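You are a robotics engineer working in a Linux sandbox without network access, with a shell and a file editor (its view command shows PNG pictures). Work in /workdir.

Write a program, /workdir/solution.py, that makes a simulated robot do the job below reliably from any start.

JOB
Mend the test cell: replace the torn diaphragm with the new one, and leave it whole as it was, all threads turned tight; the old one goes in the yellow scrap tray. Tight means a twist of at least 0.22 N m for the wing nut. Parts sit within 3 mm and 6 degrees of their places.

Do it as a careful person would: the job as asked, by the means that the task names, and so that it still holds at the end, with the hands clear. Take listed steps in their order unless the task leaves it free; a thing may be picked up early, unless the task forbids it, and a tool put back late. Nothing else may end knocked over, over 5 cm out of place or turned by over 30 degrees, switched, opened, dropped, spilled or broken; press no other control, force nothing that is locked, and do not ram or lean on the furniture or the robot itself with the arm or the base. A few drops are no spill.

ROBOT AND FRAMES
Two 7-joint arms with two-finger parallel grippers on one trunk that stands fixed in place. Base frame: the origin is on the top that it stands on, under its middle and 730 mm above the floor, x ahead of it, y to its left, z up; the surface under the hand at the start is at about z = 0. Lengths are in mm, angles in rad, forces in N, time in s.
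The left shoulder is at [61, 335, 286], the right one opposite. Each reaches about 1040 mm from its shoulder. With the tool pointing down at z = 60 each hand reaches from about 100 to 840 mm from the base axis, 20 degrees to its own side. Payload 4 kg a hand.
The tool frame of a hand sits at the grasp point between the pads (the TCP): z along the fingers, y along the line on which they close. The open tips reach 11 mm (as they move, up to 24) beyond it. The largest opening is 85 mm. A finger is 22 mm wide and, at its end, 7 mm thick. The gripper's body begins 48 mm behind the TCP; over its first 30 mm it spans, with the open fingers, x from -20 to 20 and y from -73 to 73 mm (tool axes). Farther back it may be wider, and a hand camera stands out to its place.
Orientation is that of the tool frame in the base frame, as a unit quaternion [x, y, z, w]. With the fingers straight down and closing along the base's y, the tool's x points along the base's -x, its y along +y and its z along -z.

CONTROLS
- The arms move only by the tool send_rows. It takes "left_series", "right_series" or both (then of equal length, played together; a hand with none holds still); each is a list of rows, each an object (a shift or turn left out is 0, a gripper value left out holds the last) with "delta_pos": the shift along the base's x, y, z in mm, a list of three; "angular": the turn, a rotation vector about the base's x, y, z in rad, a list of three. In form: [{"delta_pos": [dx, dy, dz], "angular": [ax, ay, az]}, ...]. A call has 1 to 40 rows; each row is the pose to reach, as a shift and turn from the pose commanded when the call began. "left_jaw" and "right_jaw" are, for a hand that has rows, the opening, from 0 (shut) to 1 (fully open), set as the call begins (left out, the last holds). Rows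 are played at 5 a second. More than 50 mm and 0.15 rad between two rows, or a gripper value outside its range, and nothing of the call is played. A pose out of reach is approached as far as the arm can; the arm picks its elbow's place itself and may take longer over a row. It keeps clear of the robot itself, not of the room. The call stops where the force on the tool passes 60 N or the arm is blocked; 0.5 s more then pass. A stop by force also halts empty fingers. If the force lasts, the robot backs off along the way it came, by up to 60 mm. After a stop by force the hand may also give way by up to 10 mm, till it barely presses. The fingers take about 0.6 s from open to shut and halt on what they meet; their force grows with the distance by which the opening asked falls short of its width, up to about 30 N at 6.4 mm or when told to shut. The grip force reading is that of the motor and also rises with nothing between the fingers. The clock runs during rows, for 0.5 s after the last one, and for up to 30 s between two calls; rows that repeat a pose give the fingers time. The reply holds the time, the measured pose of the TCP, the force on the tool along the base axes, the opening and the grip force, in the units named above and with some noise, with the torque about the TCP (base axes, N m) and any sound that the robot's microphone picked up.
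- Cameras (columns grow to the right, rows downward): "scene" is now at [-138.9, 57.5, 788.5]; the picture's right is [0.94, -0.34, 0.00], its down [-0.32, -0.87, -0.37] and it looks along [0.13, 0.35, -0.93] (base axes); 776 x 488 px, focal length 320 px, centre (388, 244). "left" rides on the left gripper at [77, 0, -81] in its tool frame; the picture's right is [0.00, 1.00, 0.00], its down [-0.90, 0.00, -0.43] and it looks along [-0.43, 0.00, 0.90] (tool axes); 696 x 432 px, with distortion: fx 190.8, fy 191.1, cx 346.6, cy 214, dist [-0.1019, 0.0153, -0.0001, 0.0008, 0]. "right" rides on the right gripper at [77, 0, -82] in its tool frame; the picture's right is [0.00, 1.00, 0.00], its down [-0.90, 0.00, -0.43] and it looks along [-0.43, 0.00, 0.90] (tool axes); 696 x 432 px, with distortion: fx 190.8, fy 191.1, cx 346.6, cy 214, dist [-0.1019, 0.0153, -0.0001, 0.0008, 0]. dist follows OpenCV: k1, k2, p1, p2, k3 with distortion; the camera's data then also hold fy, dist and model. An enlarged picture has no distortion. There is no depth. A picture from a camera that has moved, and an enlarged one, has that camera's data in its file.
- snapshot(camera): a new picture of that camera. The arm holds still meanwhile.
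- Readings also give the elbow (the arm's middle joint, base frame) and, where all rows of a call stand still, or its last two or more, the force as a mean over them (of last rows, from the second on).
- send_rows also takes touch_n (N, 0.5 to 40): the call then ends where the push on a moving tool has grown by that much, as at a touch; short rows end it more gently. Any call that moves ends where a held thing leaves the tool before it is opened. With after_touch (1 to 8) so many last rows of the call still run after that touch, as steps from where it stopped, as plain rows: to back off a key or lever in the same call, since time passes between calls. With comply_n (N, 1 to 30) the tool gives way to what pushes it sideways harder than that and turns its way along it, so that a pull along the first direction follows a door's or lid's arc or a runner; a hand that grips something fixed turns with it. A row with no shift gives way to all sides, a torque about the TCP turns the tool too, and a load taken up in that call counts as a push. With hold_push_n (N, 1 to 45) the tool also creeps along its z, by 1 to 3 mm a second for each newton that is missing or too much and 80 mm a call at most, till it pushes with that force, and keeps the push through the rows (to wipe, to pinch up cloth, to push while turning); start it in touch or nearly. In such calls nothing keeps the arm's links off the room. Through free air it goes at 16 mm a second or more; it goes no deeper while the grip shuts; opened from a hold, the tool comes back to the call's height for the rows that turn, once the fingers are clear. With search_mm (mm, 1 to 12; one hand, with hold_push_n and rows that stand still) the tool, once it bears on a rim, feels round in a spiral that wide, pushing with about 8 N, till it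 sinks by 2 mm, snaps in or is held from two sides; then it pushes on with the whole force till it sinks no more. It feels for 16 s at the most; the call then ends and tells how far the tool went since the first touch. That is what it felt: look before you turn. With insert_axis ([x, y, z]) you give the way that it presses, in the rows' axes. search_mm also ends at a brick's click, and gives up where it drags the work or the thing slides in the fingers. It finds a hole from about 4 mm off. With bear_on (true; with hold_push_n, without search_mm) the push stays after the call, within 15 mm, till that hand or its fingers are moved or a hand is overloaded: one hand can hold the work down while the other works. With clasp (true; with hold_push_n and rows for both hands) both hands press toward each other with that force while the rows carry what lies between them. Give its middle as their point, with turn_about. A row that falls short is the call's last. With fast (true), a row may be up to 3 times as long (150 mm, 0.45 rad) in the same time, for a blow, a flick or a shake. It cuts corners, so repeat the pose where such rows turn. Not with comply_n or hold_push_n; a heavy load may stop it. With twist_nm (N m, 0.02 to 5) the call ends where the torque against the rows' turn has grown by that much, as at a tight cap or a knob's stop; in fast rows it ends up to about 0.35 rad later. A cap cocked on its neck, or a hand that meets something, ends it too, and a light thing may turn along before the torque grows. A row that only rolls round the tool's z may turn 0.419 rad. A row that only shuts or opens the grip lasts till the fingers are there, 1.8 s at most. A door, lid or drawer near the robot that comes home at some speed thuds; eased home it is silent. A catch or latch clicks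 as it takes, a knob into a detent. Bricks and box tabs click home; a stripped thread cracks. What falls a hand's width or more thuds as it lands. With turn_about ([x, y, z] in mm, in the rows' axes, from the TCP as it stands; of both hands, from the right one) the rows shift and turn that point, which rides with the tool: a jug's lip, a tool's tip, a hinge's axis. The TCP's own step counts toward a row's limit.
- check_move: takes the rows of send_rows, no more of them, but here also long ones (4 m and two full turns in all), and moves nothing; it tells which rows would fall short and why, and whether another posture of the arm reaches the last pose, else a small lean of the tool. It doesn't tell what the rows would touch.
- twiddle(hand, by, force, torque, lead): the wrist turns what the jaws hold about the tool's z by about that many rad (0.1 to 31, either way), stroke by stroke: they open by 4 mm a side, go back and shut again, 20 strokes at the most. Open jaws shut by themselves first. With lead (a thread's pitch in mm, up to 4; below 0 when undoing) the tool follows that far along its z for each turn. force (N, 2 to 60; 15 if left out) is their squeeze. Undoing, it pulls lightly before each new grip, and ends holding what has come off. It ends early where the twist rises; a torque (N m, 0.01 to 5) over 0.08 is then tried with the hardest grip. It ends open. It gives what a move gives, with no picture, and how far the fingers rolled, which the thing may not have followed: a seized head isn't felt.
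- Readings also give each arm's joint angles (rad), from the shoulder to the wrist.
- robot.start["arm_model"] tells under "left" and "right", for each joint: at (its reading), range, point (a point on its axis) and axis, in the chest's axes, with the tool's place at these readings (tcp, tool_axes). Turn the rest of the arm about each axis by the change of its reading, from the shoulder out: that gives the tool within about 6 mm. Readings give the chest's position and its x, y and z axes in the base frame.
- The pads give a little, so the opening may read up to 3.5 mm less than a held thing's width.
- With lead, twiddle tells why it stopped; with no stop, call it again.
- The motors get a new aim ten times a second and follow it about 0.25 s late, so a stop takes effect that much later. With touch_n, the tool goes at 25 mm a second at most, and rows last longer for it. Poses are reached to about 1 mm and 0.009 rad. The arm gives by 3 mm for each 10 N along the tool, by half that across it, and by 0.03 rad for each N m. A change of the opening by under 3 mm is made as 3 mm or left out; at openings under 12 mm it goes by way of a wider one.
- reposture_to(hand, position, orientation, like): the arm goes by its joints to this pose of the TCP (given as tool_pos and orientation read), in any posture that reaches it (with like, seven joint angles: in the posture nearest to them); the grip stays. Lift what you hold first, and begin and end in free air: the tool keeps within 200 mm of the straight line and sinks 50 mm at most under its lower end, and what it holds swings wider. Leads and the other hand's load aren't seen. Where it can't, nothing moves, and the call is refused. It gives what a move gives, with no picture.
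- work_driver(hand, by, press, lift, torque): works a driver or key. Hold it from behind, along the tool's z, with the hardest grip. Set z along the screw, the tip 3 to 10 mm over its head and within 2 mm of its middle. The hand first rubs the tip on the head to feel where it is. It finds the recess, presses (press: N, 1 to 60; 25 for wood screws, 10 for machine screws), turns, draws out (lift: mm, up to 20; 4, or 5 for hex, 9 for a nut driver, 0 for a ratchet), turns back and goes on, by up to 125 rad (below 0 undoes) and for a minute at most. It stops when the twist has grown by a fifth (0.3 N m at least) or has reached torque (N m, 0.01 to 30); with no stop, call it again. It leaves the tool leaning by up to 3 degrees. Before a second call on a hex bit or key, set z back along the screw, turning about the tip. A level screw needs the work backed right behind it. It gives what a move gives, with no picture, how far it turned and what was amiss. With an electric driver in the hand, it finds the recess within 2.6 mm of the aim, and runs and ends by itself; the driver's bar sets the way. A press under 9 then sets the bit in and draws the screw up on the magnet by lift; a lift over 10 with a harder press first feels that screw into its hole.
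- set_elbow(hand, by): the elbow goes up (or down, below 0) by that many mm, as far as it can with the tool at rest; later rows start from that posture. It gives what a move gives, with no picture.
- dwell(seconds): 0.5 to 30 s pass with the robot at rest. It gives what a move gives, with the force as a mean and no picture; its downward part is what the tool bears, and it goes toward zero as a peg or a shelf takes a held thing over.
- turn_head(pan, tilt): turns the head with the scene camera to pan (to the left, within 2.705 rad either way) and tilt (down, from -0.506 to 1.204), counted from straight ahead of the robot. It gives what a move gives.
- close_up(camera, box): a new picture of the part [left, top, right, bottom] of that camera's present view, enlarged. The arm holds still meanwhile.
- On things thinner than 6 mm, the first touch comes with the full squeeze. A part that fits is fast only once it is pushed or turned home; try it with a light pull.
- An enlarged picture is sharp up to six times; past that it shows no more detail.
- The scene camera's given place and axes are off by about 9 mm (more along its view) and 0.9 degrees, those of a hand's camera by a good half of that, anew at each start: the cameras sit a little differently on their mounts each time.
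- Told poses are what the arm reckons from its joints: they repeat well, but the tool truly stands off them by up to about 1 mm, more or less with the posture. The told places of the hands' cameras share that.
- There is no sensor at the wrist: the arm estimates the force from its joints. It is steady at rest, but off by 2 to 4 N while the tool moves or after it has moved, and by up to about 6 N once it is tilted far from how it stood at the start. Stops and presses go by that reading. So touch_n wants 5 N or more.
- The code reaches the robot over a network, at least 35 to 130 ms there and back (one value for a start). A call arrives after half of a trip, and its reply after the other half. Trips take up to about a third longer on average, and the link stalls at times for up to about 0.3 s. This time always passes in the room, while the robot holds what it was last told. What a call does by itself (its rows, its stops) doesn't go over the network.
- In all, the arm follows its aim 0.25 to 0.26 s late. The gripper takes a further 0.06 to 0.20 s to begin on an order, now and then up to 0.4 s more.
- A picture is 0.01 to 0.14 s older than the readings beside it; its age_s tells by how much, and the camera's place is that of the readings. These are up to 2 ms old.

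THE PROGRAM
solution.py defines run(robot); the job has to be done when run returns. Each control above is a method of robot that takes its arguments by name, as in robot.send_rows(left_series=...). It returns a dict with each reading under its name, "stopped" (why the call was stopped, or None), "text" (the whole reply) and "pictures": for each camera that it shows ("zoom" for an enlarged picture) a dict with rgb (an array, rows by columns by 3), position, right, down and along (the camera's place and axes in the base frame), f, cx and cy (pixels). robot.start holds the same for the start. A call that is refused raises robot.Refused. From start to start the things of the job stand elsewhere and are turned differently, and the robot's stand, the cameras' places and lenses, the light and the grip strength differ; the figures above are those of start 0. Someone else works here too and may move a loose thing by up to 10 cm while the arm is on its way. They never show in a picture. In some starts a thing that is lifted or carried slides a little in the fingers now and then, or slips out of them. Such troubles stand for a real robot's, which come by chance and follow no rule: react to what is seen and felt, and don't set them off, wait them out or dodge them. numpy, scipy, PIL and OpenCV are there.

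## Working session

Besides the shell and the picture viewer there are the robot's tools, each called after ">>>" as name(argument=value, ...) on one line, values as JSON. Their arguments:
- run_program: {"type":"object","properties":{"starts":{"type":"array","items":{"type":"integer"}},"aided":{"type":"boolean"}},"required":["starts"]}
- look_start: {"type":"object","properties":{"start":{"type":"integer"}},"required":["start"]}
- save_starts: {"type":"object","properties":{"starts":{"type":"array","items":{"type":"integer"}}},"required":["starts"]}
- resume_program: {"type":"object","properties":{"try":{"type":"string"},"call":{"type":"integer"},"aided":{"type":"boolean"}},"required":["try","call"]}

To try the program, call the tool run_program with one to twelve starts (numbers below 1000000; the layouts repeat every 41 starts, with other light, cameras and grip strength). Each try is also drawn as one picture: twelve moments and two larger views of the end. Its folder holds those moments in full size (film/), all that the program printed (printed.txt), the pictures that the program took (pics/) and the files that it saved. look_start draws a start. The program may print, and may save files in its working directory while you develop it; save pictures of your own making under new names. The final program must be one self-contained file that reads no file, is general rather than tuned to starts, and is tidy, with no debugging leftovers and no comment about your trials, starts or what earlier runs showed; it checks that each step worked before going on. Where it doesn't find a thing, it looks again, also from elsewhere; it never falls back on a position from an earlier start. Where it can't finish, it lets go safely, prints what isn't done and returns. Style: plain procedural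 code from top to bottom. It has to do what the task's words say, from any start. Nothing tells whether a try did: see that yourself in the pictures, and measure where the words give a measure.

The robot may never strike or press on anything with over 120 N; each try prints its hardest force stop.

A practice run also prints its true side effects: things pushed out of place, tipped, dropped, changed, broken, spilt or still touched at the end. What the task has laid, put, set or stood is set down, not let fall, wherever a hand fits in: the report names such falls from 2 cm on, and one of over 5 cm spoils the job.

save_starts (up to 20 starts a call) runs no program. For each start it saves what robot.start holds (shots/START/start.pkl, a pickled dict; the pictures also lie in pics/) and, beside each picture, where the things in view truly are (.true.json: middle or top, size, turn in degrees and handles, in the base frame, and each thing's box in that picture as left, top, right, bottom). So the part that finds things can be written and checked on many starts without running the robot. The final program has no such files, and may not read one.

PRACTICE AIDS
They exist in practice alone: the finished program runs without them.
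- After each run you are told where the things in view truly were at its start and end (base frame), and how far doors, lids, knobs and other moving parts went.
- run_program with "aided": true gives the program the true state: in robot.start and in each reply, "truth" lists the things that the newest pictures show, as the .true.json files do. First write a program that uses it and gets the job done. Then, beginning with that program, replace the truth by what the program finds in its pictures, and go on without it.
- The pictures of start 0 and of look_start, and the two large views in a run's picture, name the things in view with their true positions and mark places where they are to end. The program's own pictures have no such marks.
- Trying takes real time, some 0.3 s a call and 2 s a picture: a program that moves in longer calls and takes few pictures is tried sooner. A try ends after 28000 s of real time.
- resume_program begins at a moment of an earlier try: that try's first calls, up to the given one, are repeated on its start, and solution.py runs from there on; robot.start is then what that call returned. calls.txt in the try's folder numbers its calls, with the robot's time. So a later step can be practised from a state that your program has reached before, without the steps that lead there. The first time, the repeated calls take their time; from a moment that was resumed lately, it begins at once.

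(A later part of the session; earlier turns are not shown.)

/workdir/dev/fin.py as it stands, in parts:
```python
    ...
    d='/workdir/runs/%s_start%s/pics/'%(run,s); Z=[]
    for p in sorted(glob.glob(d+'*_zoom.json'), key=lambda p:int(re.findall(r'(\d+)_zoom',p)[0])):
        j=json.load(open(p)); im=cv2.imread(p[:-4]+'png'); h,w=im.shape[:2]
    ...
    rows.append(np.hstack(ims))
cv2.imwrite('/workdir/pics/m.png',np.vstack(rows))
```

View /workdir/pics/m1.png

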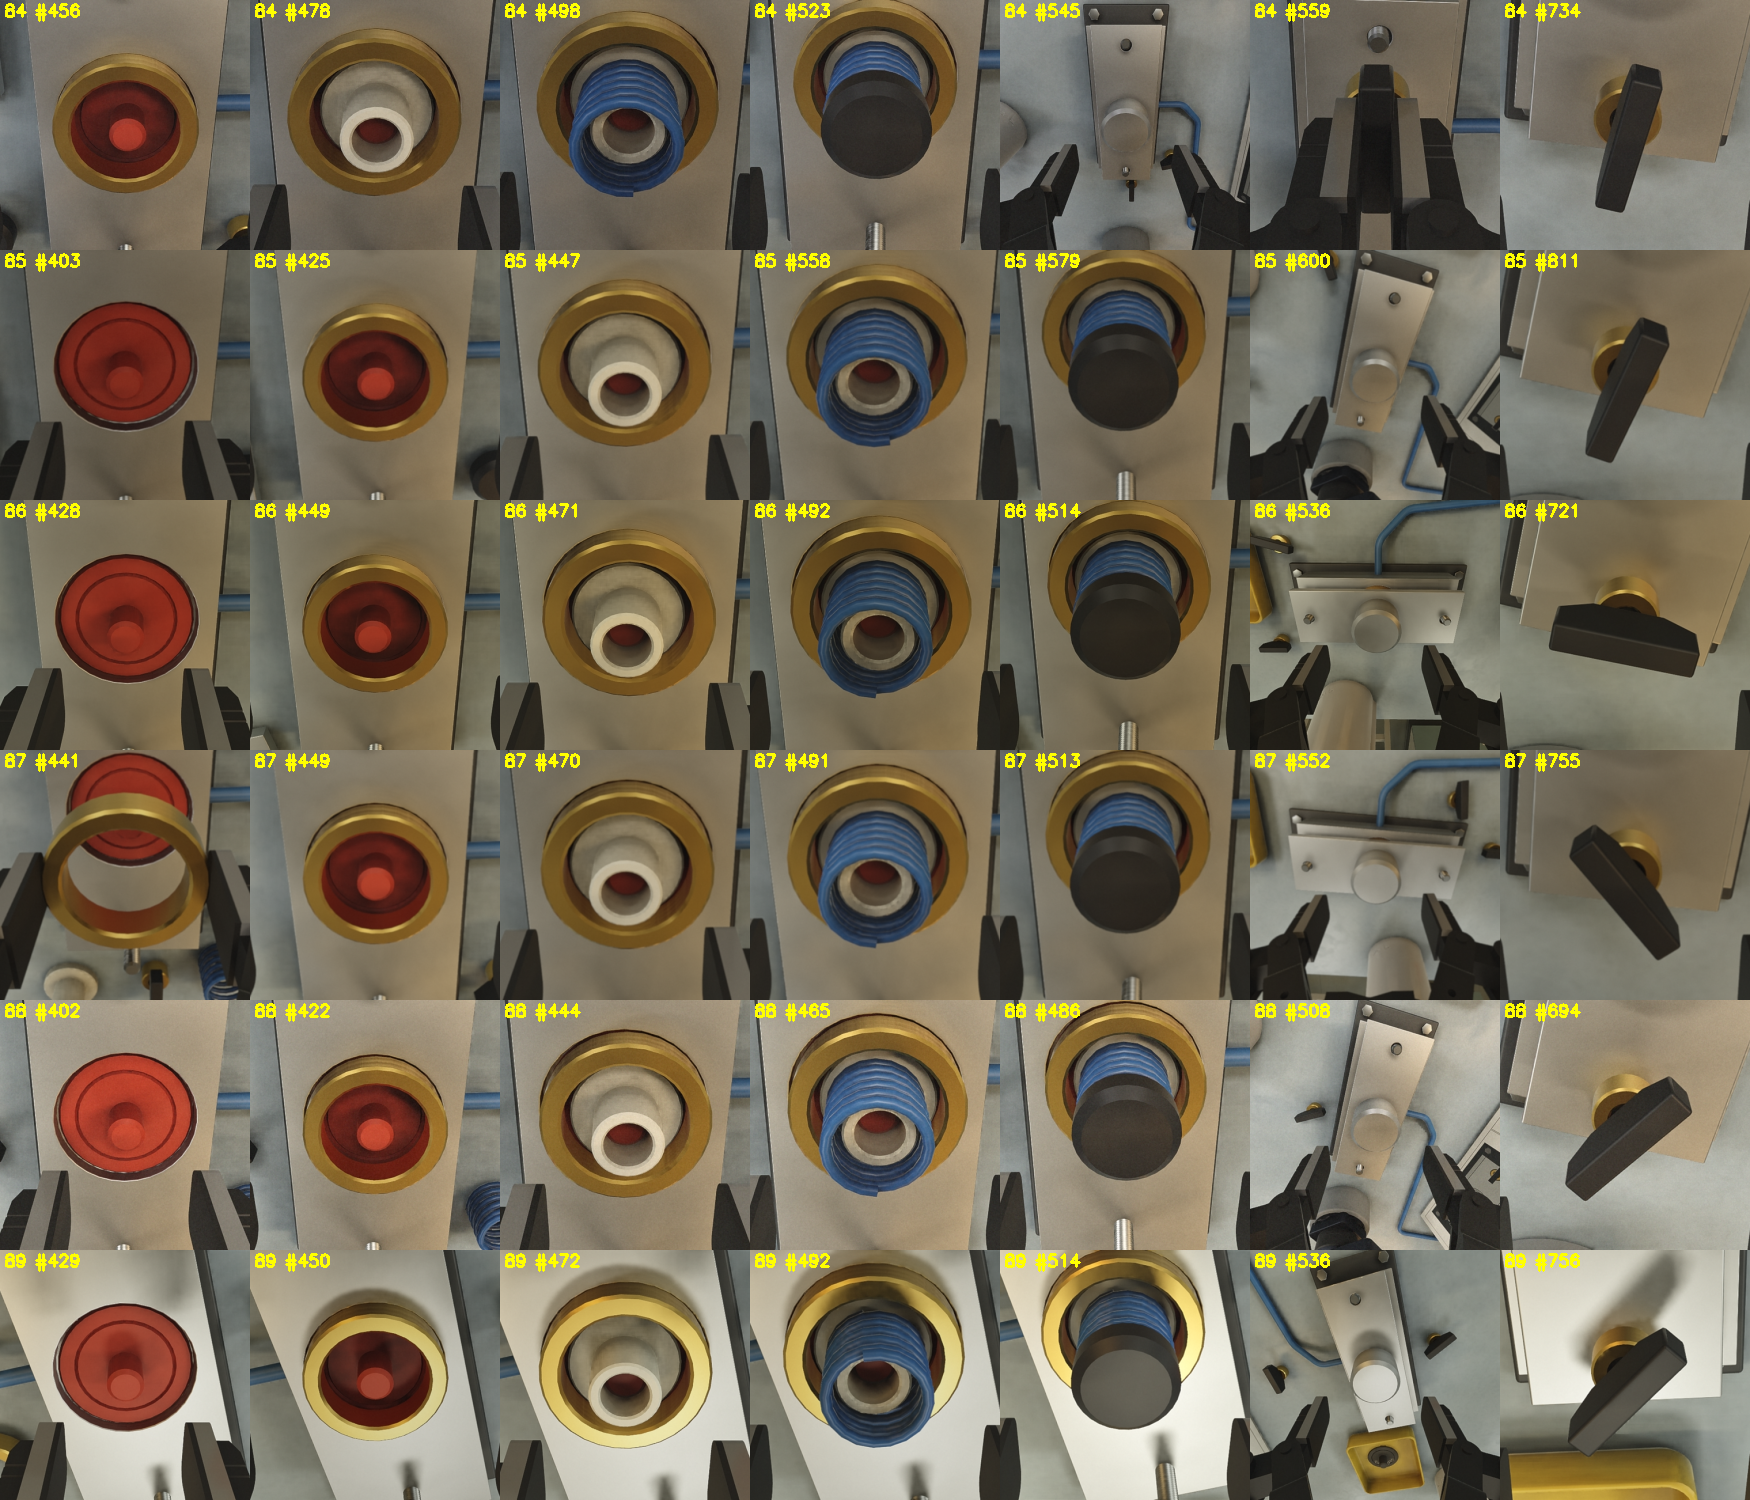

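View /workdir/pics/m2.png

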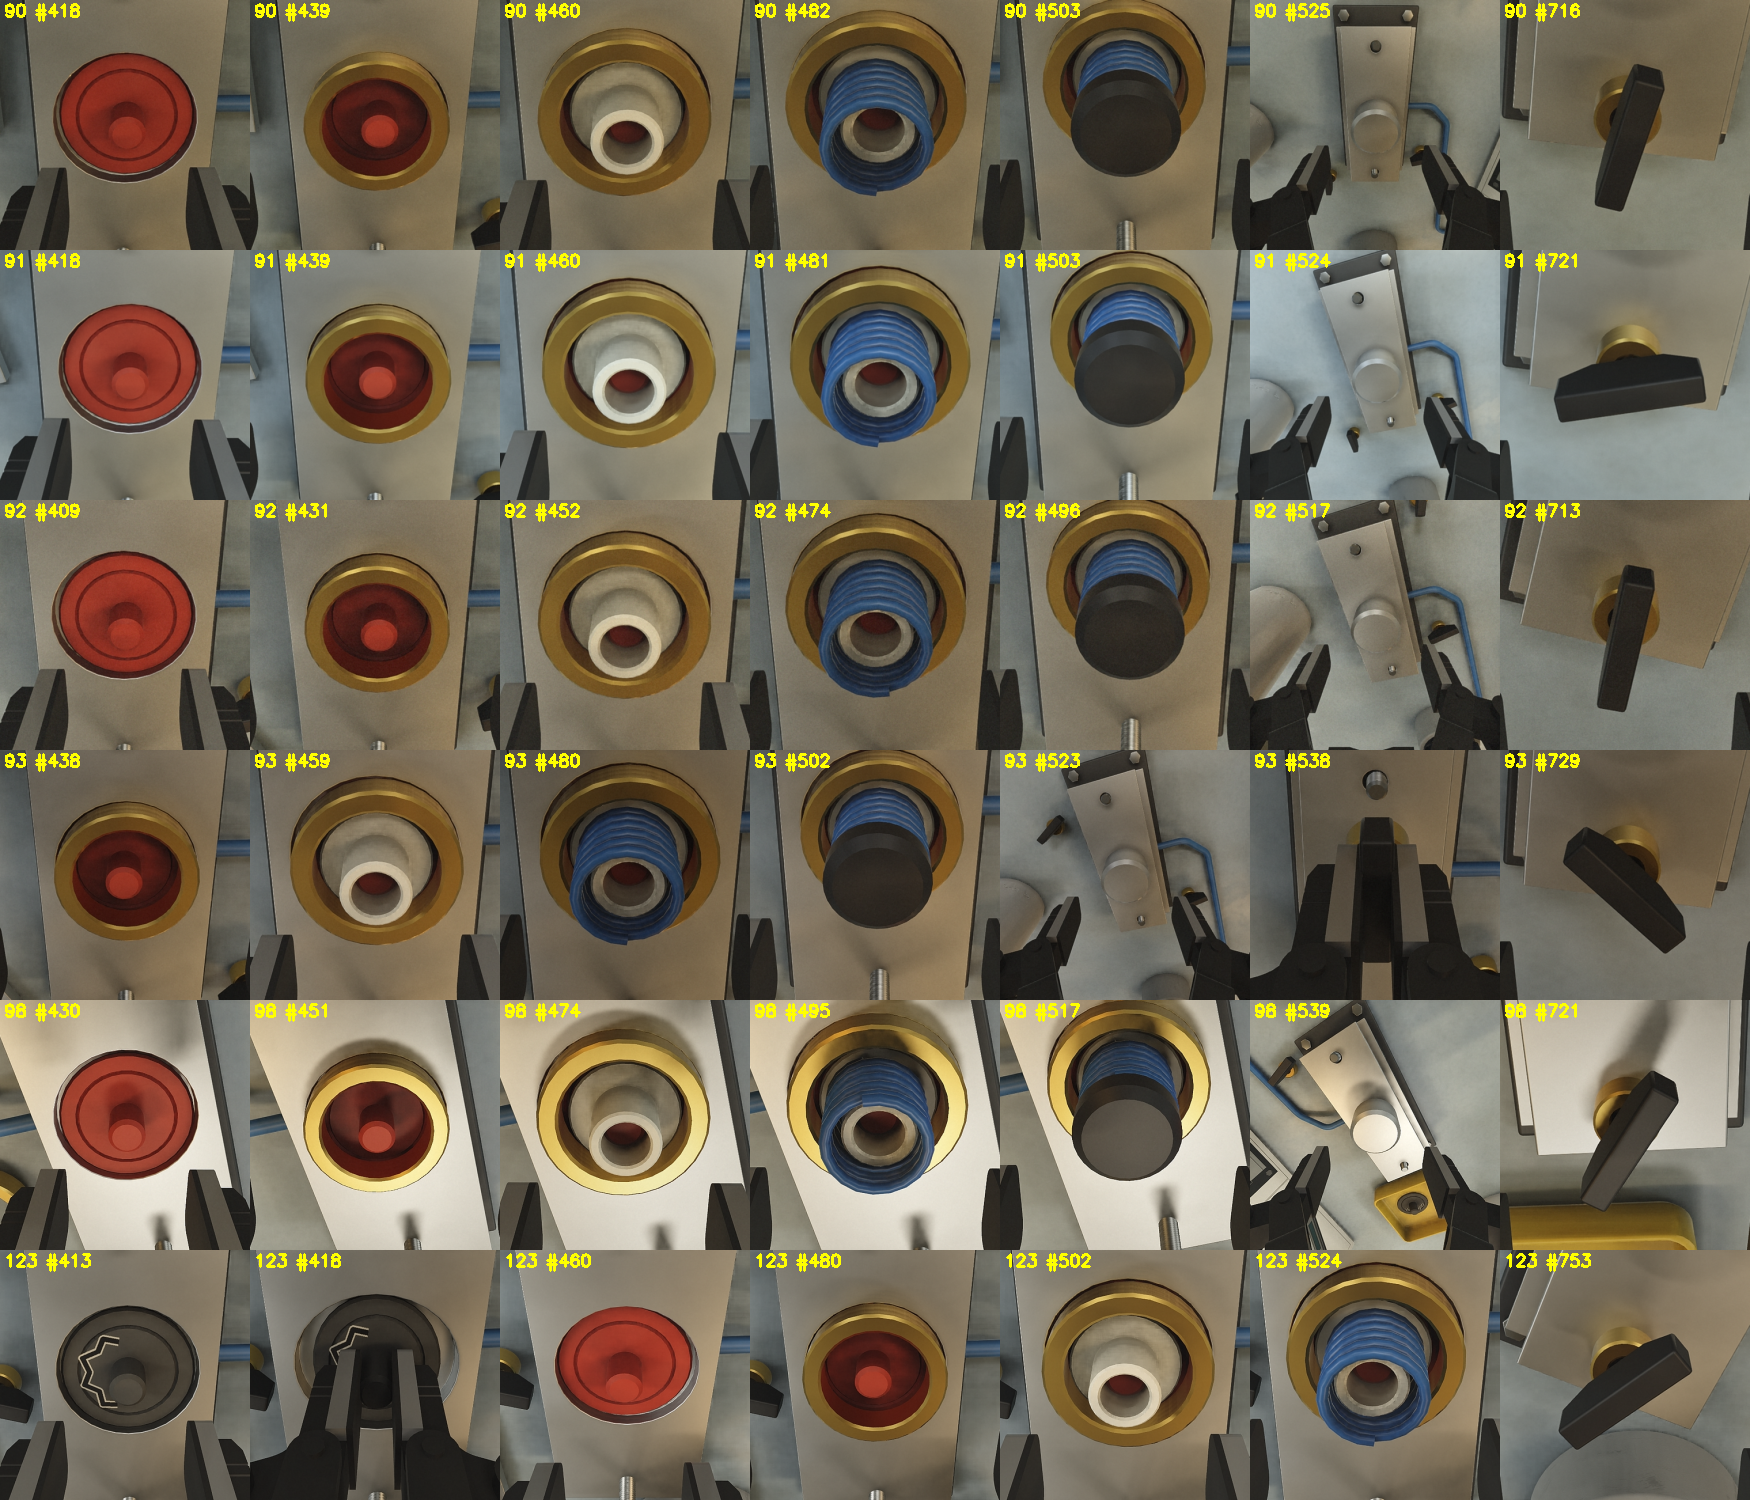

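View /workdir/runs/032_start87/film.png

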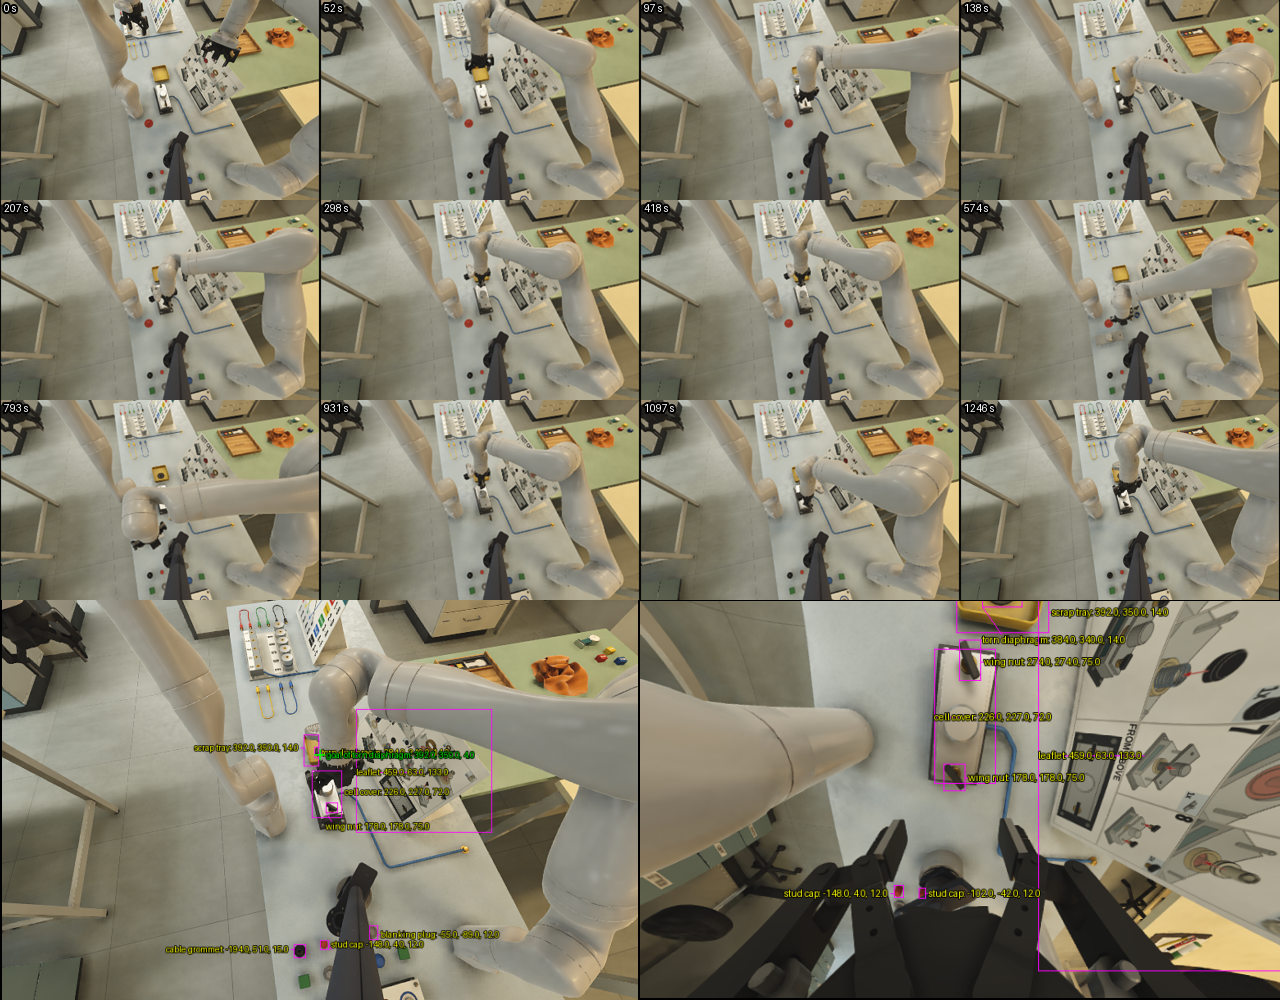

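```bash
cd /workdir; python3 - <<'PY'
import glob,re,cv2,numpy as np
ps=sorted(glob.glob('runs/032_start123/pics/*_zoom.png'),key=lambda p:int(re.findall(r'(\d+)_zoom',p)[0]))
ps=[p for p in ps if 524<int(re.findall(r'(\d+)_zoom',p)[0])<590]
ims=[]
for p in ps[:10]:
    im=cv2.imread(p); h,w=im.shape[:2]; im=cv2.resize(im[:,(w-h)//2:(w+h)//2],(280,280)); cv2.putText(im,p[-12:-9],(4,16),0,0.55,(0,255,255),2); ims.append(im)
ims+=[ims[0]*0]*(10-len(ims))
cv2.imwrite('pics/m.png',np.vstack([np.hstack(ims[:5]),np.hstack(ims[5:])]))
PY
```

```text
(no output)
```

View /workdir/pics/m.png

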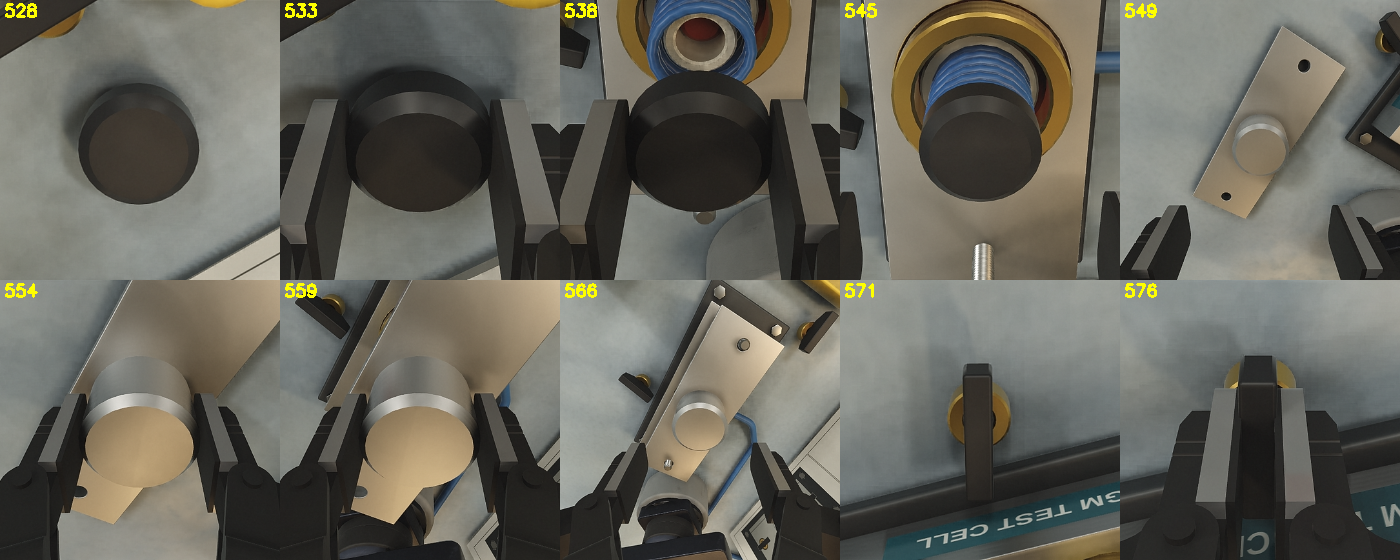

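>>> run_program(starts=[94,95,96,97,99,100,101,102,103,104,105,106])

```text
start 94: the program ran to its end; ended at 1132 s after 652 calls; force stops 0; side effects: none; picture: runs/033_start94/film.png
truly, at the start (base frame, mm): new diaphragm middle [267.0, 179.0, 10.0], turned -4.0 degrees; clamp ring middle [156.0, 226.0, 46.0], turned -135.0 degrees; cell cover middle [156.0, 226.0, 72.0], turned -135.0 degrees; wing nut middle [204.0, 274.0, 75.0], turned -135.0 degrees; wing nut middle [107.0, 178.0, 75.0], turned -135.0 degrees; yellow scrap tray top [322.0, 350.0, 4.0], turned -135.0 degrees; leaflet middle [391.0, 77.0, 133.0], turned -136.0 degrees; air hose middle [459.0, 587.0, 3.0]; scrap tray middle [322.0, 350.0, 14.0], turned -135.0 degrees; air hose middle [388.0, 657.0, 3.0]; hose plug middle [542.0, 638.0, 8.0], turned -32.0 degrees; hose plug middle [511.0, 669.0, 8.0], turned 103.0 degrees; hose plug middle [471.0, 708.0, 8.0], turned -19.0 degrees
truly, at the end (base frame, mm): new diaphragm middle [156.0, 227.0, 45.0], turned 11.0 degrees; cell cover middle [155.0, 226.0, 72.0], turned -135.0 degrees; wing nut middle [204.0, 274.0, 75.0], turned -7.0 degrees; wing nut middle [107.0, 178.0, 75.0], turned 41.0 degrees; torn diaphragm middle [323.0, 350.0, 14.0], turned -150.0 degrees; yellow scrap tray top [322.0, 350.0, 4.0], turned -135.0 degrees; leaflet middle [391.0, 77.0, 133.0], turned -136.0 degrees; scrap tray middle [322.0, 350.0, 14.0], turned -135.0 degrees; stud cap middle [-172.0, -42.0, 12.0], turned -133.0 degrees
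The test cell is mended and the torn diaphragm lies in the tray.

start 95: the program ran to its end; ended at 1333 s after 854 calls; force stops 0; side effects: none; picture: runs/033_start95/film.png
truly, at the start (base frame, mm): new diaphragm middle [36.0, 136.0, 10.0], turned -79.0 degrees; clamp ring middle [226.0, 226.0, 46.0], turned -135.0 degrees; cell cover middle [226.0, 226.0, 72.0], turned -135.0 degrees; wing nut middle [274.0, 274.0, 75.0], turned -135.0 degrees; wing nut middle [178.0, 178.0, 75.0], turned -135.0 degrees; yellow scrap tray top [392.0, 350.0, 4.0], turned -135.0 degrees; leaflet middle [396.0, 19.0, 133.0], turned -128.0 degrees; air hose middle [459.0, 657.0, 3.0]; air hose middle [530.0, 587.0, 3.0]; hose plug middle [511.0, 740.0, 8.0], turned 122.0 degrees; hose plug middle [542.0, 708.0, 8.0], turned -19.0 degrees; hose plug middle [581.0, 669.0, 8.0], turned 103.0 degrees; scrap tray middle [392.0, 350.0, 14.0], turned -135.0 degrees; hose plug middle [612.0, 638.0, 8.0], turned -32.0 degrees
truly, at the end (base frame, mm): new diaphragm middle [226.0, 227.0, 45.0], turned -95.0 degrees; clamp ring middle [226.0, 227.0, 46.0], turned -132.0 degrees; cell cover middle [226.0, 227.0, 72.0], turned -135.0 degrees; wing nut middle [274.0, 274.0, 75.0], turned -106.0 degrees; wing nut middle [178.0, 178.0, 75.0], turned -92.0 degrees; torn diaphragm middle [390.0, 336.0, 14.0], turned -118.0 degrees; yellow scrap tray top [393.0, 351.0, 4.0], turned -135.0 degrees; leaflet middle [396.0, 19.0, 133.0], turned -128.0 degrees; scrap tray middle [393.0, 351.0, 14.0], turned -135.0 degrees; stud cap middle [-102.0, -42.0, 12.0], turned -133.0 degrees; blanking plug middle [-55.0, -89.0, 12.0], turned -146.0 degrees; stud cap middle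 [-148.0, 4.0, 12.0], turned -125.0 degrees; cable grommet middle [-194.0, 51.0, 15.0], turned -127.0 degrees
The test cell is mended and the torn diaphragm lies in the tray.

start 96: the program ran to its end; ended at 1106 s after 654 calls; force stops 0; side effects: none; picture: runs/033_start96/film.png
truly, at the start (base frame, mm): new diaphragm middle [41.0, 132.0, 10.0], turned 50.0 degrees; clamp ring middle [226.0, 226.0, 46.0], turned -135.0 degrees; cell cover middle [226.0, 226.0, 72.0], turned -135.0 degrees; wing nut middle [274.0, 274.0, 75.0], turned -135.0 degrees; wing nut middle [178.0, 178.0, 75.0], turned -135.0 degrees; yellow scrap tray top [392.0, 350.0, 4.0], turned -135.0 degrees; leaflet middle [496.0, 110.0, 133.0], turned -140.0 degrees; scrap tray middle [392.0, 350.0, 14.0], turned -135.0 degrees; air hose middle [530.0, 587.0, 3.0]; air hose middle [459.0, 657.0, 3.0]; hose plug middle [581.0, 669.0, 8.0], turned 103.0 degrees; hose plug middle [612.0, 638.0, 8.0], turned -32.0 degrees; hose plug middle [542.0, 708.0, 8.0], turned -19.0 degrees; hose plug middle [511.0, 740.0, 8.0], turned 122.0 degrees
truly, at the end (base frame, mm): cell cover middle [226.0, 226.0, 72.0], turned -135.0 degrees; wing nut middle [274.0, 274.0, 75.0], turned -18.0 degrees; wing nut middle [178.0, 178.0, 75.0], turned 43.0 degrees; torn diaphragm middle [389.0, 336.0, 14.0], turned -120.0 degrees; yellow scrap tray top [393.0, 350.0, 4.0], turned -135.0 degrees; leaflet middle [496.0, 110.0, 133.0], turned -140.0 degrees; scrap tray middle [393.0, 350.0, 14.0], turned -135.0 degrees; stud cap middle [-102.0, -42.0, 12.0], turned -133.0 degrees; blanking plug middle [-55.0, -89.0, 12.0], turned -146.0 degrees; stud cap middle [-148.0, 4.0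, 12.0], turned -125.0 degrees; cable grommet middle [-194.0, 51.0, 15.0], turned -127.0 degrees
The test cell is mended and the torn diaphragm lies in the tray.

start 97: the program ran to its end; ended at 1146 s after 676 calls; force stops 0; side effects: none; picture: runs/033_start97/film.png
truly, at the start (base frame, mm): new diaphragm middle [68.0, 78.0, 10.0], turned -91.0 degrees; clamp ring middle [226.0, 226.0, 46.0], turned -135.0 degrees; cell cover middle [226.0, 226.0, 72.0], turned -135.0 degrees; wing nut middle [274.0, 274.0, 75.0], turned -135.0 degrees; wing nut middle [178.0, 178.0, 75.0], turned -135.0 degrees; yellow scrap tray top [392.0, 350.0, 4.0], turned -135.0 degrees; leaflet middle [510.0, 149.0, 133.0], turned -139.0 degrees; scrap tray middle [392.0, 350.0, 14.0], turned -135.0 degrees; air hose middle [530.0, 587.0, 3.0]; air hose middle [459.0, 657.0, 3.0]; hose plug middle [581.0, 669.0, 8.0], turned 103.0 degrees
truly, at the end (base frame, mm): new diaphragm middle [227.0, 226.0, 45.0], turned -106.0 degrees; cell cover middle [226.0, 227.0, 72.0], turned -135.0 degrees; wing nut middle [274.0, 274.0, 75.0], turned -102.0 degrees; wing nut middle [178.0, 178.0, 75.0], turned -56.0 degrees; torn diaphragm middle [389.0, 336.0, 14.0], turned -118.0 degrees; yellow scrap tray top [393.0, 350.0, 4.0], turned -135.0 degrees; scrap tray middle [393.0, 350.0, 14.0], turned -135.0 degrees; leaflet middle [510.0, 149.0, 133.0], turned -139.0 degrees; stud cap middle [-102.0, -42.0, 12.0], turned -133.0 degrees; stud cap middle [-148.0, 4.0, 12.0], turned -125.0 degrees; cable grommet middle [-194.0, 51.0, 15.0], turned -127.0 degrees
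The test cell is mended and the torn diaphragm lies in the tray.

start 99: the program ran to its end; ended at 1136 s after 660 calls; force stops 0; side effects: none; picture: runs/033_start99/film.png
truly, at the start (base frame, mm): new diaphragm middle [287.0, 210.0, 10.0], turned 18.0 degrees; clamp ring middle [156.0, 226.0, 46.0], turned -135.0 degrees; cell cover middle [156.0, 226.0, 72.0], turned -135.0 degrees; wing nut middle [204.0, 274.0, 75.0], turned -135.0 degrees; wing nut middle [107.0, 178.0, 75.0], turned -135.0 degrees; yellow scrap tray top [322.0, 350.0, 4.0], turned -135.0 degrees; leaflet middle [336.0, 6.0, 133.0], turned -127.0 degrees; air hose middle [459.0, 587.0, 3.0]; air hose middle [388.0, 657.0, 3.0]; hose plug middle [511.0, 669.0, 8.0], turned 103.0 degrees; hose plug middle [471.0, 708.0, 8.0], turned -19.0 degrees; hose plug middle [542.0, 638.0, 8.0], turned -32.0 degrees; hose plug middle [440.0, 740.0, 8.0], turned 122.0 degrees; scrap tray middle [322.0, 350.0, 14.0], turned -135.0 degrees
truly, at the end (base frame, mm): new diaphragm middle [156.0, 226.0, 45.0], turned 33.0 degrees; cell cover middle [155.0, 226.0, 72.0], turned -135.0 degrees; wing nut middle [204.0, 274.0, 75.0], turned -2.0 degrees; wing nut middle [107.0, 178.0, 75.0], turned 45.0 degrees; torn diaphragm middle [323.0, 351.0, 14.0], turned -150.0 degrees; yellow scrap tray top [322.0, 350.0, 4.0], turned -135.0 degrees; leaflet middle [336.0, 6.0, 133.0], turned -127.0 degrees; scrap tray middle [322.0, 350.0, 14.0], turned -135.0 degrees; stud cap middle [-172.0, -42.0, 12.0], turned -133.0 degrees; cable grommet middle [-265.0, 51.0, 15.0], turned -127.0 degrees
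The test cell is mended and the torn diaphragm lies in the tray.

start 100: the program ran to its end; ended at 1190 s after 709 calls; force stops 0; side effects: none; picture: runs/033_start100/film.png
truly, at the start (base frame, mm): new diaphragm middle [46.0, 163.0, 10.0], turned 98.0 degrees; clamp ring middle [226.0, 226.0, 46.0], turned -135.0 degrees; cell cover middle [226.0, 226.0, 72.0], turned -135.0 degrees; wing nut middle [274.0, 274.0, 75.0], turned -135.0 degrees; wing nut middle [178.0, 178.0, 75.0], turned -135.0 degrees; yellow scrap tray top [324.0, 359.0, 4.0], turned -45.0 degrees; leaflet middle [416.0, 16.0, 133.0], turned -125.0 degrees; air hose middle [459.0, 657.0, 3.0]; air hose middle [530.0, 587.0, 3.0]; hose plug middle [542.0, 708.0, 8.0], turned -19.0 degrees; hose plug middle [511.0, 740.0, 8.0], turned 122.0 degrees; hose plug middle [581.0, 669.0, 8.0], turned 103.0 degrees; hose plug middle [612.0, 638.0, 8.0], turned -32.0 degrees; scrap tray middle [324.0, 359.0, 14.0], turned -45.0 degrees
truly, at the end (base frame, mm): clamp ring middle [226.0, 227.0, 46.0], turned -165.0 degrees; cell cover middle [226.0, 226.0, 72.0], turned -135.0 degrees; wing nut middle [274.0, 274.0, 75.0], turned -27.0 degrees; wing nut middle [178.0, 178.0, 75.0], turned 55.0 degrees; torn diaphragm middle [324.0, 358.0, 14.0], turned -146.0 degrees; yellow scrap tray top [324.0, 359.0, 4.0], turned -45.0 degrees; leaflet middle [416.0, 16.0, 133.0], turned -125.0 degrees; scrap tray middle [324.0, 359.0, 14.0], turned -45.0 degrees; stud cap middle [-102.0, -42.0, 12.0], turned -133.0 degrees; blanking plug middle [-55.0, -89.0, 12.0], turned -146.0 degrees; stud cap middle [-148.0, 4.0, 12.0], turned -125.0 degrees; cable grommet middle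 [-194.0, 51.0, 15.0], turned -127.0 degrees
The test cell is mended and the torn diaphragm lies in the tray.

start 101: the program ran to its end; ended at 1128 s after 658 calls; force stops 0; side effects: none; picture: runs/033_start101/film.png
truly, at the start (base frame, mm): new diaphragm middle [79.0, 93.0, 10.0], turned -33.0 degrees; clamp ring middle [226.0, 226.0, 46.0], turned -135.0 degrees; cell cover middle [226.0, 226.0, 72.0], turned -135.0 degrees; wing nut middle [274.0, 274.0, 75.0], turned -135.0 degrees; wing nut middle [178.0, 178.0, 75.0], turned -135.0 degrees; yellow scrap tray top [392.0, 350.0, 4.0], turned -135.0 degrees; air hose middle [459.0, 657.0, 3.0]; leaflet middle [508.0, 119.0, 133.0], turned -123.0 degrees; air hose middle [530.0, 587.0, 3.0]; hose plug middle [542.0, 708.0, 8.0], turned -19.0 degrees; hose plug middle [511.0, 740.0, 8.0], turned 122.0 degrees; hose plug middle [581.0, 669.0, 8.0], turned 103.0 degrees; hose plug middle [612.0, 638.0, 8.0], turned -32.0 degrees; scrap tray middle [392.0, 350.0, 14.0], turned -135.0 degrees
truly, at the end (base frame, mm): clamp ring middle [227.0, 227.0, 46.0], turned -135.0 degrees; cell cover middle [226.0, 226.0, 72.0], turned -135.0 degrees; wing nut middle [274.0, 274.0, 75.0], turned -56.0 degrees; wing nut middle [178.0, 178.0, 75.0], turned -13.0 degrees; torn diaphragm middle [390.0, 336.0, 14.0], turned -120.0 degrees; yellow scrap tray top [393.0, 350.0, 4.0], turned -135.0 degrees; scrap tray middle [393.0, 350.0, 14.0], turned -135.0 degrees; leaflet middle [508.0, 119.0, 133.0], turned -123.0 degrees; stud cap middle [-102.0, -42.0, 12.0], turned -133.0 degrees; stud cap middle [-148.0, 4.0, 12.0], turned -125.0 degrees; cable grommet middle [-194.0, 51.0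, 15.0], turned -127.0 degrees
The test cell is mended and the torn diaphragm lies in the tray.

start 102: the program ran to its end; ended at 1102 s after 638 calls; force stops 0; side effects: none; picture: runs/033_start102/film.png
truly, at the start (base frame, mm): new diaphragm middle [8.0, 208.0, 10.0], turned 115.0 degrees; clamp ring middle [156.0, 156.0, 46.0], turned -135.0 degrees; cell cover middle [156.0, 156.0, 72.0], turned -135.0 degrees; wing nut middle [204.0, 204.0, 75.0], turned -135.0 degrees; wing nut middle [107.0, 107.0, 75.0], turned -135.0 degrees; yellow scrap tray top [322.0, 279.0, 4.0], turned -135.0 degrees; leaflet middle [350.0, 15.0, 133.0], turned -129.0 degrees; hose plug middle [471.0, 638.0, 8.0], turned -19.0 degrees; hose plug middle [440.0, 669.0, 8.0], turned 122.0 degrees; air hose middle [388.0, 586.0, 3.0]; hose plug middle [511.0, 598.0, 8.0], turned 103.0 degrees; air hose middle [459.0, 516.0, 3.0]; hose plug middle [542.0, 567.0, 8.0], turned -32.0 degrees; scrap tray middle [322.0, 279.0, 14.0], turned -135.0 degrees
truly, at the end (base frame, mm): cell cover middle [155.0, 155.0, 72.0], turned -135.0 degrees; wing nut middle [204.0, 204.0, 75.0], turned -169.0 degrees; wing nut middle [107.0, 107.0, 75.0], turned 28.0 degrees; torn diaphragm middle [323.0, 279.0, 14.0], turned -150.0 degrees; yellow scrap tray top [322.0, 280.0, 4.0], turned -135.0 degrees; leaflet middle [350.0, 15.0, 133.0], turned -129.0 degrees; scrap tray middle [322.0, 280.0, 14.0], turned -135.0 degrees; blanking plug middle [-126.0, -160.0, 12.0], turned -146.0 degrees; hose plug middle [440.0, 669.0, 8.0], turned 122.0 degrees; hose plug middle [471.0, 638.0, 8.0], turned -19.0 degrees; air hose middle [388.0, 586.0, 3.0]; cable grommet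 middle [-265.0, -20.0, 15.0], turned -127.0 degrees
The test cell is mended and the torn diaphragm lies in the tray.

start 103: the program ran to its end; ended at 676 s after 1915 calls; force stops 0; side effects: none; picture: runs/033_start103/film.png
truly, at the start (base frame, mm): new diaphragm middle [133.0, 71.0, 10.0], turned -174.0 degrees; clamp ring middle [226.0, 226.0, 46.0], turned -135.0 degrees; cell cover middle [226.0, 226.0, 72.0], turned -135.0 degrees; wing nut middle [274.0, 274.0, 75.0], turned -135.0 degrees; wing nut middle [178.0, 178.0, 75.0], turned -135.0 degrees; yellow scrap tray top [392.0, 350.0, 4.0], turned -135.0 degrees; leaflet middle [493.0, 99.0, 133.0], turned -150.0 degrees; scrap tray middle [392.0, 350.0, 14.0], turned -135.0 degrees; air hose middle [459.0, 657.0, 3.0]; air hose middle [530.0, 587.0, 3.0]
truly, at the end (base frame, mm): new diaphragm middle [133.0, 71.0, 10.0], turned -174.0 degrees; clamp ring middle [226.0, 226.0, 46.0], turned -135.0 degrees; piston middle [226.0, 226.0, 53.0], turned -135.0 degrees; spring middle [107.0, 220.0, 15.0], turned -180.0 degrees; spring cap middle [8.0, 192.0, 8.0], turned -150.0 degrees; cell cover middle [206.0, 332.0, 19.0], turned -135.0 degrees; wing nut middle [110.0, 138.0, 14.0], turned -135.0 degrees; wing nut middle [59.0, 180.0, 14.0], turned 45.0 degrees; torn diaphragm middle [226.0, 226.0, 46.0], turned -135.0 degrees; yellow scrap tray top [392.0, 350.0, 4.0], turned -135.0 degrees; scrap tray middle [392.0, 350.0, 14.0], turned -135.0 degrees; stud cap middle [-148.0, 4.0, 12.0], turned -125.0 degrees; cable grommet middle [-194.0, 51.0, 15.0], turned -127.0 degrees; blanking plug middle [-55.0, -89.0, 12.0], turned -146.0 degrees; leaflet middle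 [499.0, 94.0, 133.0], turned -148.0 degrees; gaiter middle [-105.0, -137.0, 18.0], turned -137.0 degrees
Stopped: the piston was not found within reach. Not done: open the cell; put the torn diaphragm in the tray; fit the new diaphragm; put the cell together; tighten the wing nuts.

start 104: the program ran to its end; ended at 1154 s after 670 calls; force stops 0; side effects: none; picture: runs/033_start104/film.png
truly, at the start (base frame, mm): new diaphragm middle [60.0, 89.0, 10.0], turned -154.0 degrees; clamp ring middle [226.0, 226.0, 46.0], turned -135.0 degrees; cell cover middle [226.0, 226.0, 72.0], turned -135.0 degrees; wing nut middle [274.0, 274.0, 75.0], turned -135.0 degrees; wing nut middle [178.0, 178.0, 75.0], turned -135.0 degrees; yellow scrap tray top [392.0, 350.0, 4.0], turned -135.0 degrees; leaflet middle [478.0, 56.0, 133.0], turned -145.0 degrees; air hose middle [459.0, 657.0, 3.0]; air hose middle [530.0, 587.0, 3.0]; scrap tray middle [392.0, 350.0, 14.0], turned -135.0 degrees; hose plug middle [511.0, 740.0, 8.0], turned 122.0 degrees; hose plug middle [542.0, 708.0, 8.0], turned -19.0 degrees; hose plug middle [581.0, 669.0, 8.0], turned 103.0 degrees; hose plug middle [612.0, 638.0, 8.0], turned -32.0 degrees
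truly, at the end (base frame, mm): new diaphragm middle [226.0, 227.0, 45.0], turned -169.0 degrees; clamp ring middle [227.0, 227.0, 46.0], turned 154.0 degrees; cell cover middle [226.0, 226.0, 72.0], turned -135.0 degrees; wing nut middle [274.0, 274.0, 75.0], turned -16.0 degrees; wing nut middle [178.0, 178.0, 75.0], turned 34.0 degrees; torn diaphragm middle [384.0, 342.0, 14.0], turned -125.0 degrees; yellow scrap tray top [393.0, 350.0, 4.0], turned -135.0 degrees; leaflet middle [478.0, 56.0, 133.0], turned -145.0 degrees; scrap tray middle [393.0, 350.0, 14.0], turned -135.0 degrees; stud cap middle [-102.0, -42.0, 12.0], turned -133.0 degrees; blanking plug middle [-55.0, -89.0, 12.0], turned -146.0 degrees; stud cap middle [-148.0, 4.0, 12.0], turned -125.0 degrees; cable grommet middle [-194.0, 51.0, 15.0], turned -127.0 degrees
The test cell is mended and the torn diaphragm lies in the tray.

start 105: the program ran to its end; ended at 1245 s after 744 calls; force stops 0; side effects: none; picture: runs/033_start105/film.png
truly, at the start (base frame, mm): new diaphragm middle [89.0, 58.0, 10.0], turned 39.0 degrees; clamp ring middle [156.0, 226.0, 46.0], turned -135.0 degrees; cell cover middle [156.0, 226.0, 72.0], turned -135.0 degrees; wing nut middle [204.0, 274.0, 75.0], turned -135.0 degrees; wing nut middle [107.0, 178.0, 75.0], turned -135.0 degrees; yellow scrap tray top [322.0, 350.0, 4.0], turned -135.0 degrees; leaflet middle [392.0, 83.0, 133.0], turned -122.0 degrees; air hose middle [459.0, 587.0, 3.0]; scrap tray middle [322.0, 350.0, 14.0], turned -135.0 degrees; air hose middle [388.0, 657.0, 3.0]; hose plug middle [542.0, 638.0, 8.0], turned -32.0 degrees; hose plug middle [511.0, 669.0, 8.0], turned 103.0 degrees; hose plug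 middle [471.0, 708.0, 8.0], turned -19.0 degrees; hose plug middle [440.0, 740.0, 8.0], turned 122.0 degrees
truly, at the end (base frame, mm): new diaphragm middle [155.0, 226.0, 45.0], turned 39.0 degrees; cell cover middle [155.0, 226.0, 72.0], turned -135.0 degrees; wing nut middle [204.0, 274.0, 75.0], turned -31.0 degrees; wing nut middle [107.0, 178.0, 75.0], turned 43.0 degrees; torn diaphragm middle [324.0, 351.0, 14.0], turned -150.0 degrees; yellow scrap tray top [322.0, 350.0, 4.0], turned -135.0 degrees; leaflet middle [392.0, 83.0, 133.0], turned -122.0 degrees; scrap tray middle [322.0, 350.0, 14.0], turned -135.0 degrees; stud cap middle [-172.0, -42.0, 12.0], turned -133.0 degrees; blanking plug middle [-126.0, -89.0, 12.0], turned -146.0 degrees; cable grommet middle [-265.0, 51.0, 15.0], turned -127.0 degrees
The test cell is mended and the torn diaphragm lies in the tray.

start 106: the program ran to its end; ended at 1571 s after 1012 calls; force stops 0; side effects: none; picture: runs/033_start106/film.png
truly, at the start (base frame, mm): new diaphragm middle [98.0, 94.0, 10.0], turned -70.0 degrees; clamp ring middle [226.0, 226.0, 46.0], turned -135.0 degrees; cell cover middle [226.0, 226.0, 72.0], turned -135.0 degrees; wing nut middle [274.0, 274.0, 75.0], turned -135.0 degrees; wing nut middle [178.0, 178.0, 75.0], turned -135.0 degrees; yellow scrap tray top [392.0, 350.0, 4.0], turned -135.0 degrees; leaflet middle [423.0, 70.0, 133.0], turned -136.0 degrees; scrap tray middle [392.0, 350.0, 14.0], turned -135.0 degrees; air hose middle [530.0, 587.0, 3.0]; air hose middle [459.0, 657.0, 3.0]; hose plug middle [581.0, 669.0, 8.0], turned 103.0 degrees; hose plug middle [542.0, 708.0, 8.0], turned -19.0 degrees; hose plug middle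 [612.0, 638.0, 8.0], turned -32.0 degrees
truly, at the end (base frame, mm): new diaphragm middle [226.0, 227.0, 45.0], turned -77.0 degrees; cell cover middle [225.0, 226.0, 72.0], turned -135.0 degrees; wing nut middle [274.0, 274.0, 75.0], turned -29.0 degrees; wing nut middle [178.0, 178.0, 74.0], turned -77.0 degrees; torn diaphragm middle [390.0, 336.0, 14.0], turned -121.0 degrees; yellow scrap tray top [393.0, 350.0, 4.0], turned -135.0 degrees; leaflet middle [423.0, 70.0, 133.0], turned -136.0 degrees; scrap tray middle [393.0, 350.0, 14.0], turned -135.0 degrees; stud cap middle [-102.0, -42.0, 12.0], turned -133.0 degrees; blanking plug middle [-55.0, -89.0, 12.0], turned -146.0 degrees; stud cap middle [-148.0, 4.0, 12.0], turned -125.0 degrees; cable grommet middle [-194.0, 51.0, 15.0], turned -127.0 degrees
The test cell is mended and the torn diaphragm lies in the tray.
```

View /workdir/runs/033_start103/film.png

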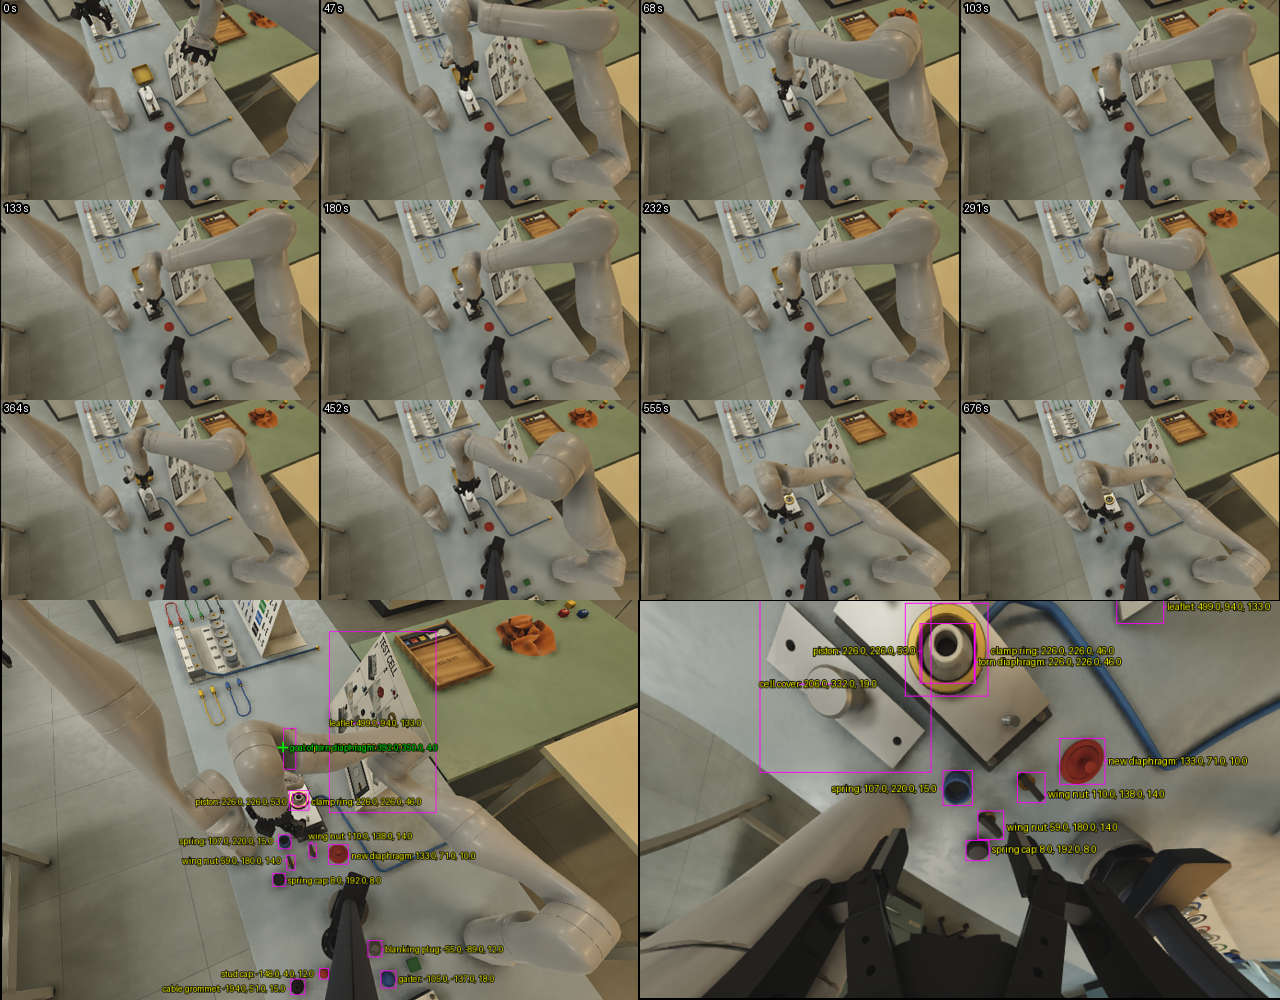

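```bash
cd /workdir; for s in 103 106 95 105; do echo "== $s"; awk '{print $4}' runs/033_start$s/calls.txt | sort | uniq -c | tr '\n' ' '; echo; awk '{ if ($4==p) c++; else { if (c>=9) printf "%s x%d @#%d t%s; ", p, c, n, t; p=$4; c=1; n=$1; t=$2 } } END {print ""}' runs/033_start$s/calls.txt | fold -w 200; done
```

```text
== 103
   1668 check_move      28 close_up       3 reposture_to     208 send_rows       8 snapshot 
check_move x19 @#38 t86.5; send_rows x59 @#60 t99.3; send_rows x65 @#140 t271.4; check_move x1623 @#291 t527.7; 
== 106
     89 check_move     117 close_up       6 reposture_to     789 send_rows       1 set_elbow      10 snapshot 
check_move x17 @#38 t91.3; send_rows x59 @#58 t104.9; send_rows x65 @#138 t283.0; send_rows x54 @#831 t1181.1; send_rows x82 @#903 t1351.1; send_rows x10 @#986 t1539.2; send_rows x11 @#999 t1556.2; 
== 95
     87 check_move      96 close_up       6 reposture_to     654 send_rows       1 set_elbow      10 snapshot 
check_move x19 @#38 t82.1; send_rows x59 @#60 t93.8; send_rows x65 @#141 t263.2; send_rows x54 @#673 t950.8; send_rows x80 @#745 t1116.2; send_rows x12 @#826 t1300.8; send_rows x11 @#841 t1318.3; 
== 105
     78 check_move      87 close_up       4 reposture_to     565 send_rows      10 snapshot 
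check_move x19 @#38 t85.7; send_rows x59 @#60 t98.5; send_rows x65 @#141 t271.6; send_rows x55 @#576 t871.9; send_rows x62 @#649 t1043.0; send_rows x16 @#712 t1206.8; send_rows x11 @#731 t1229.5; 
```

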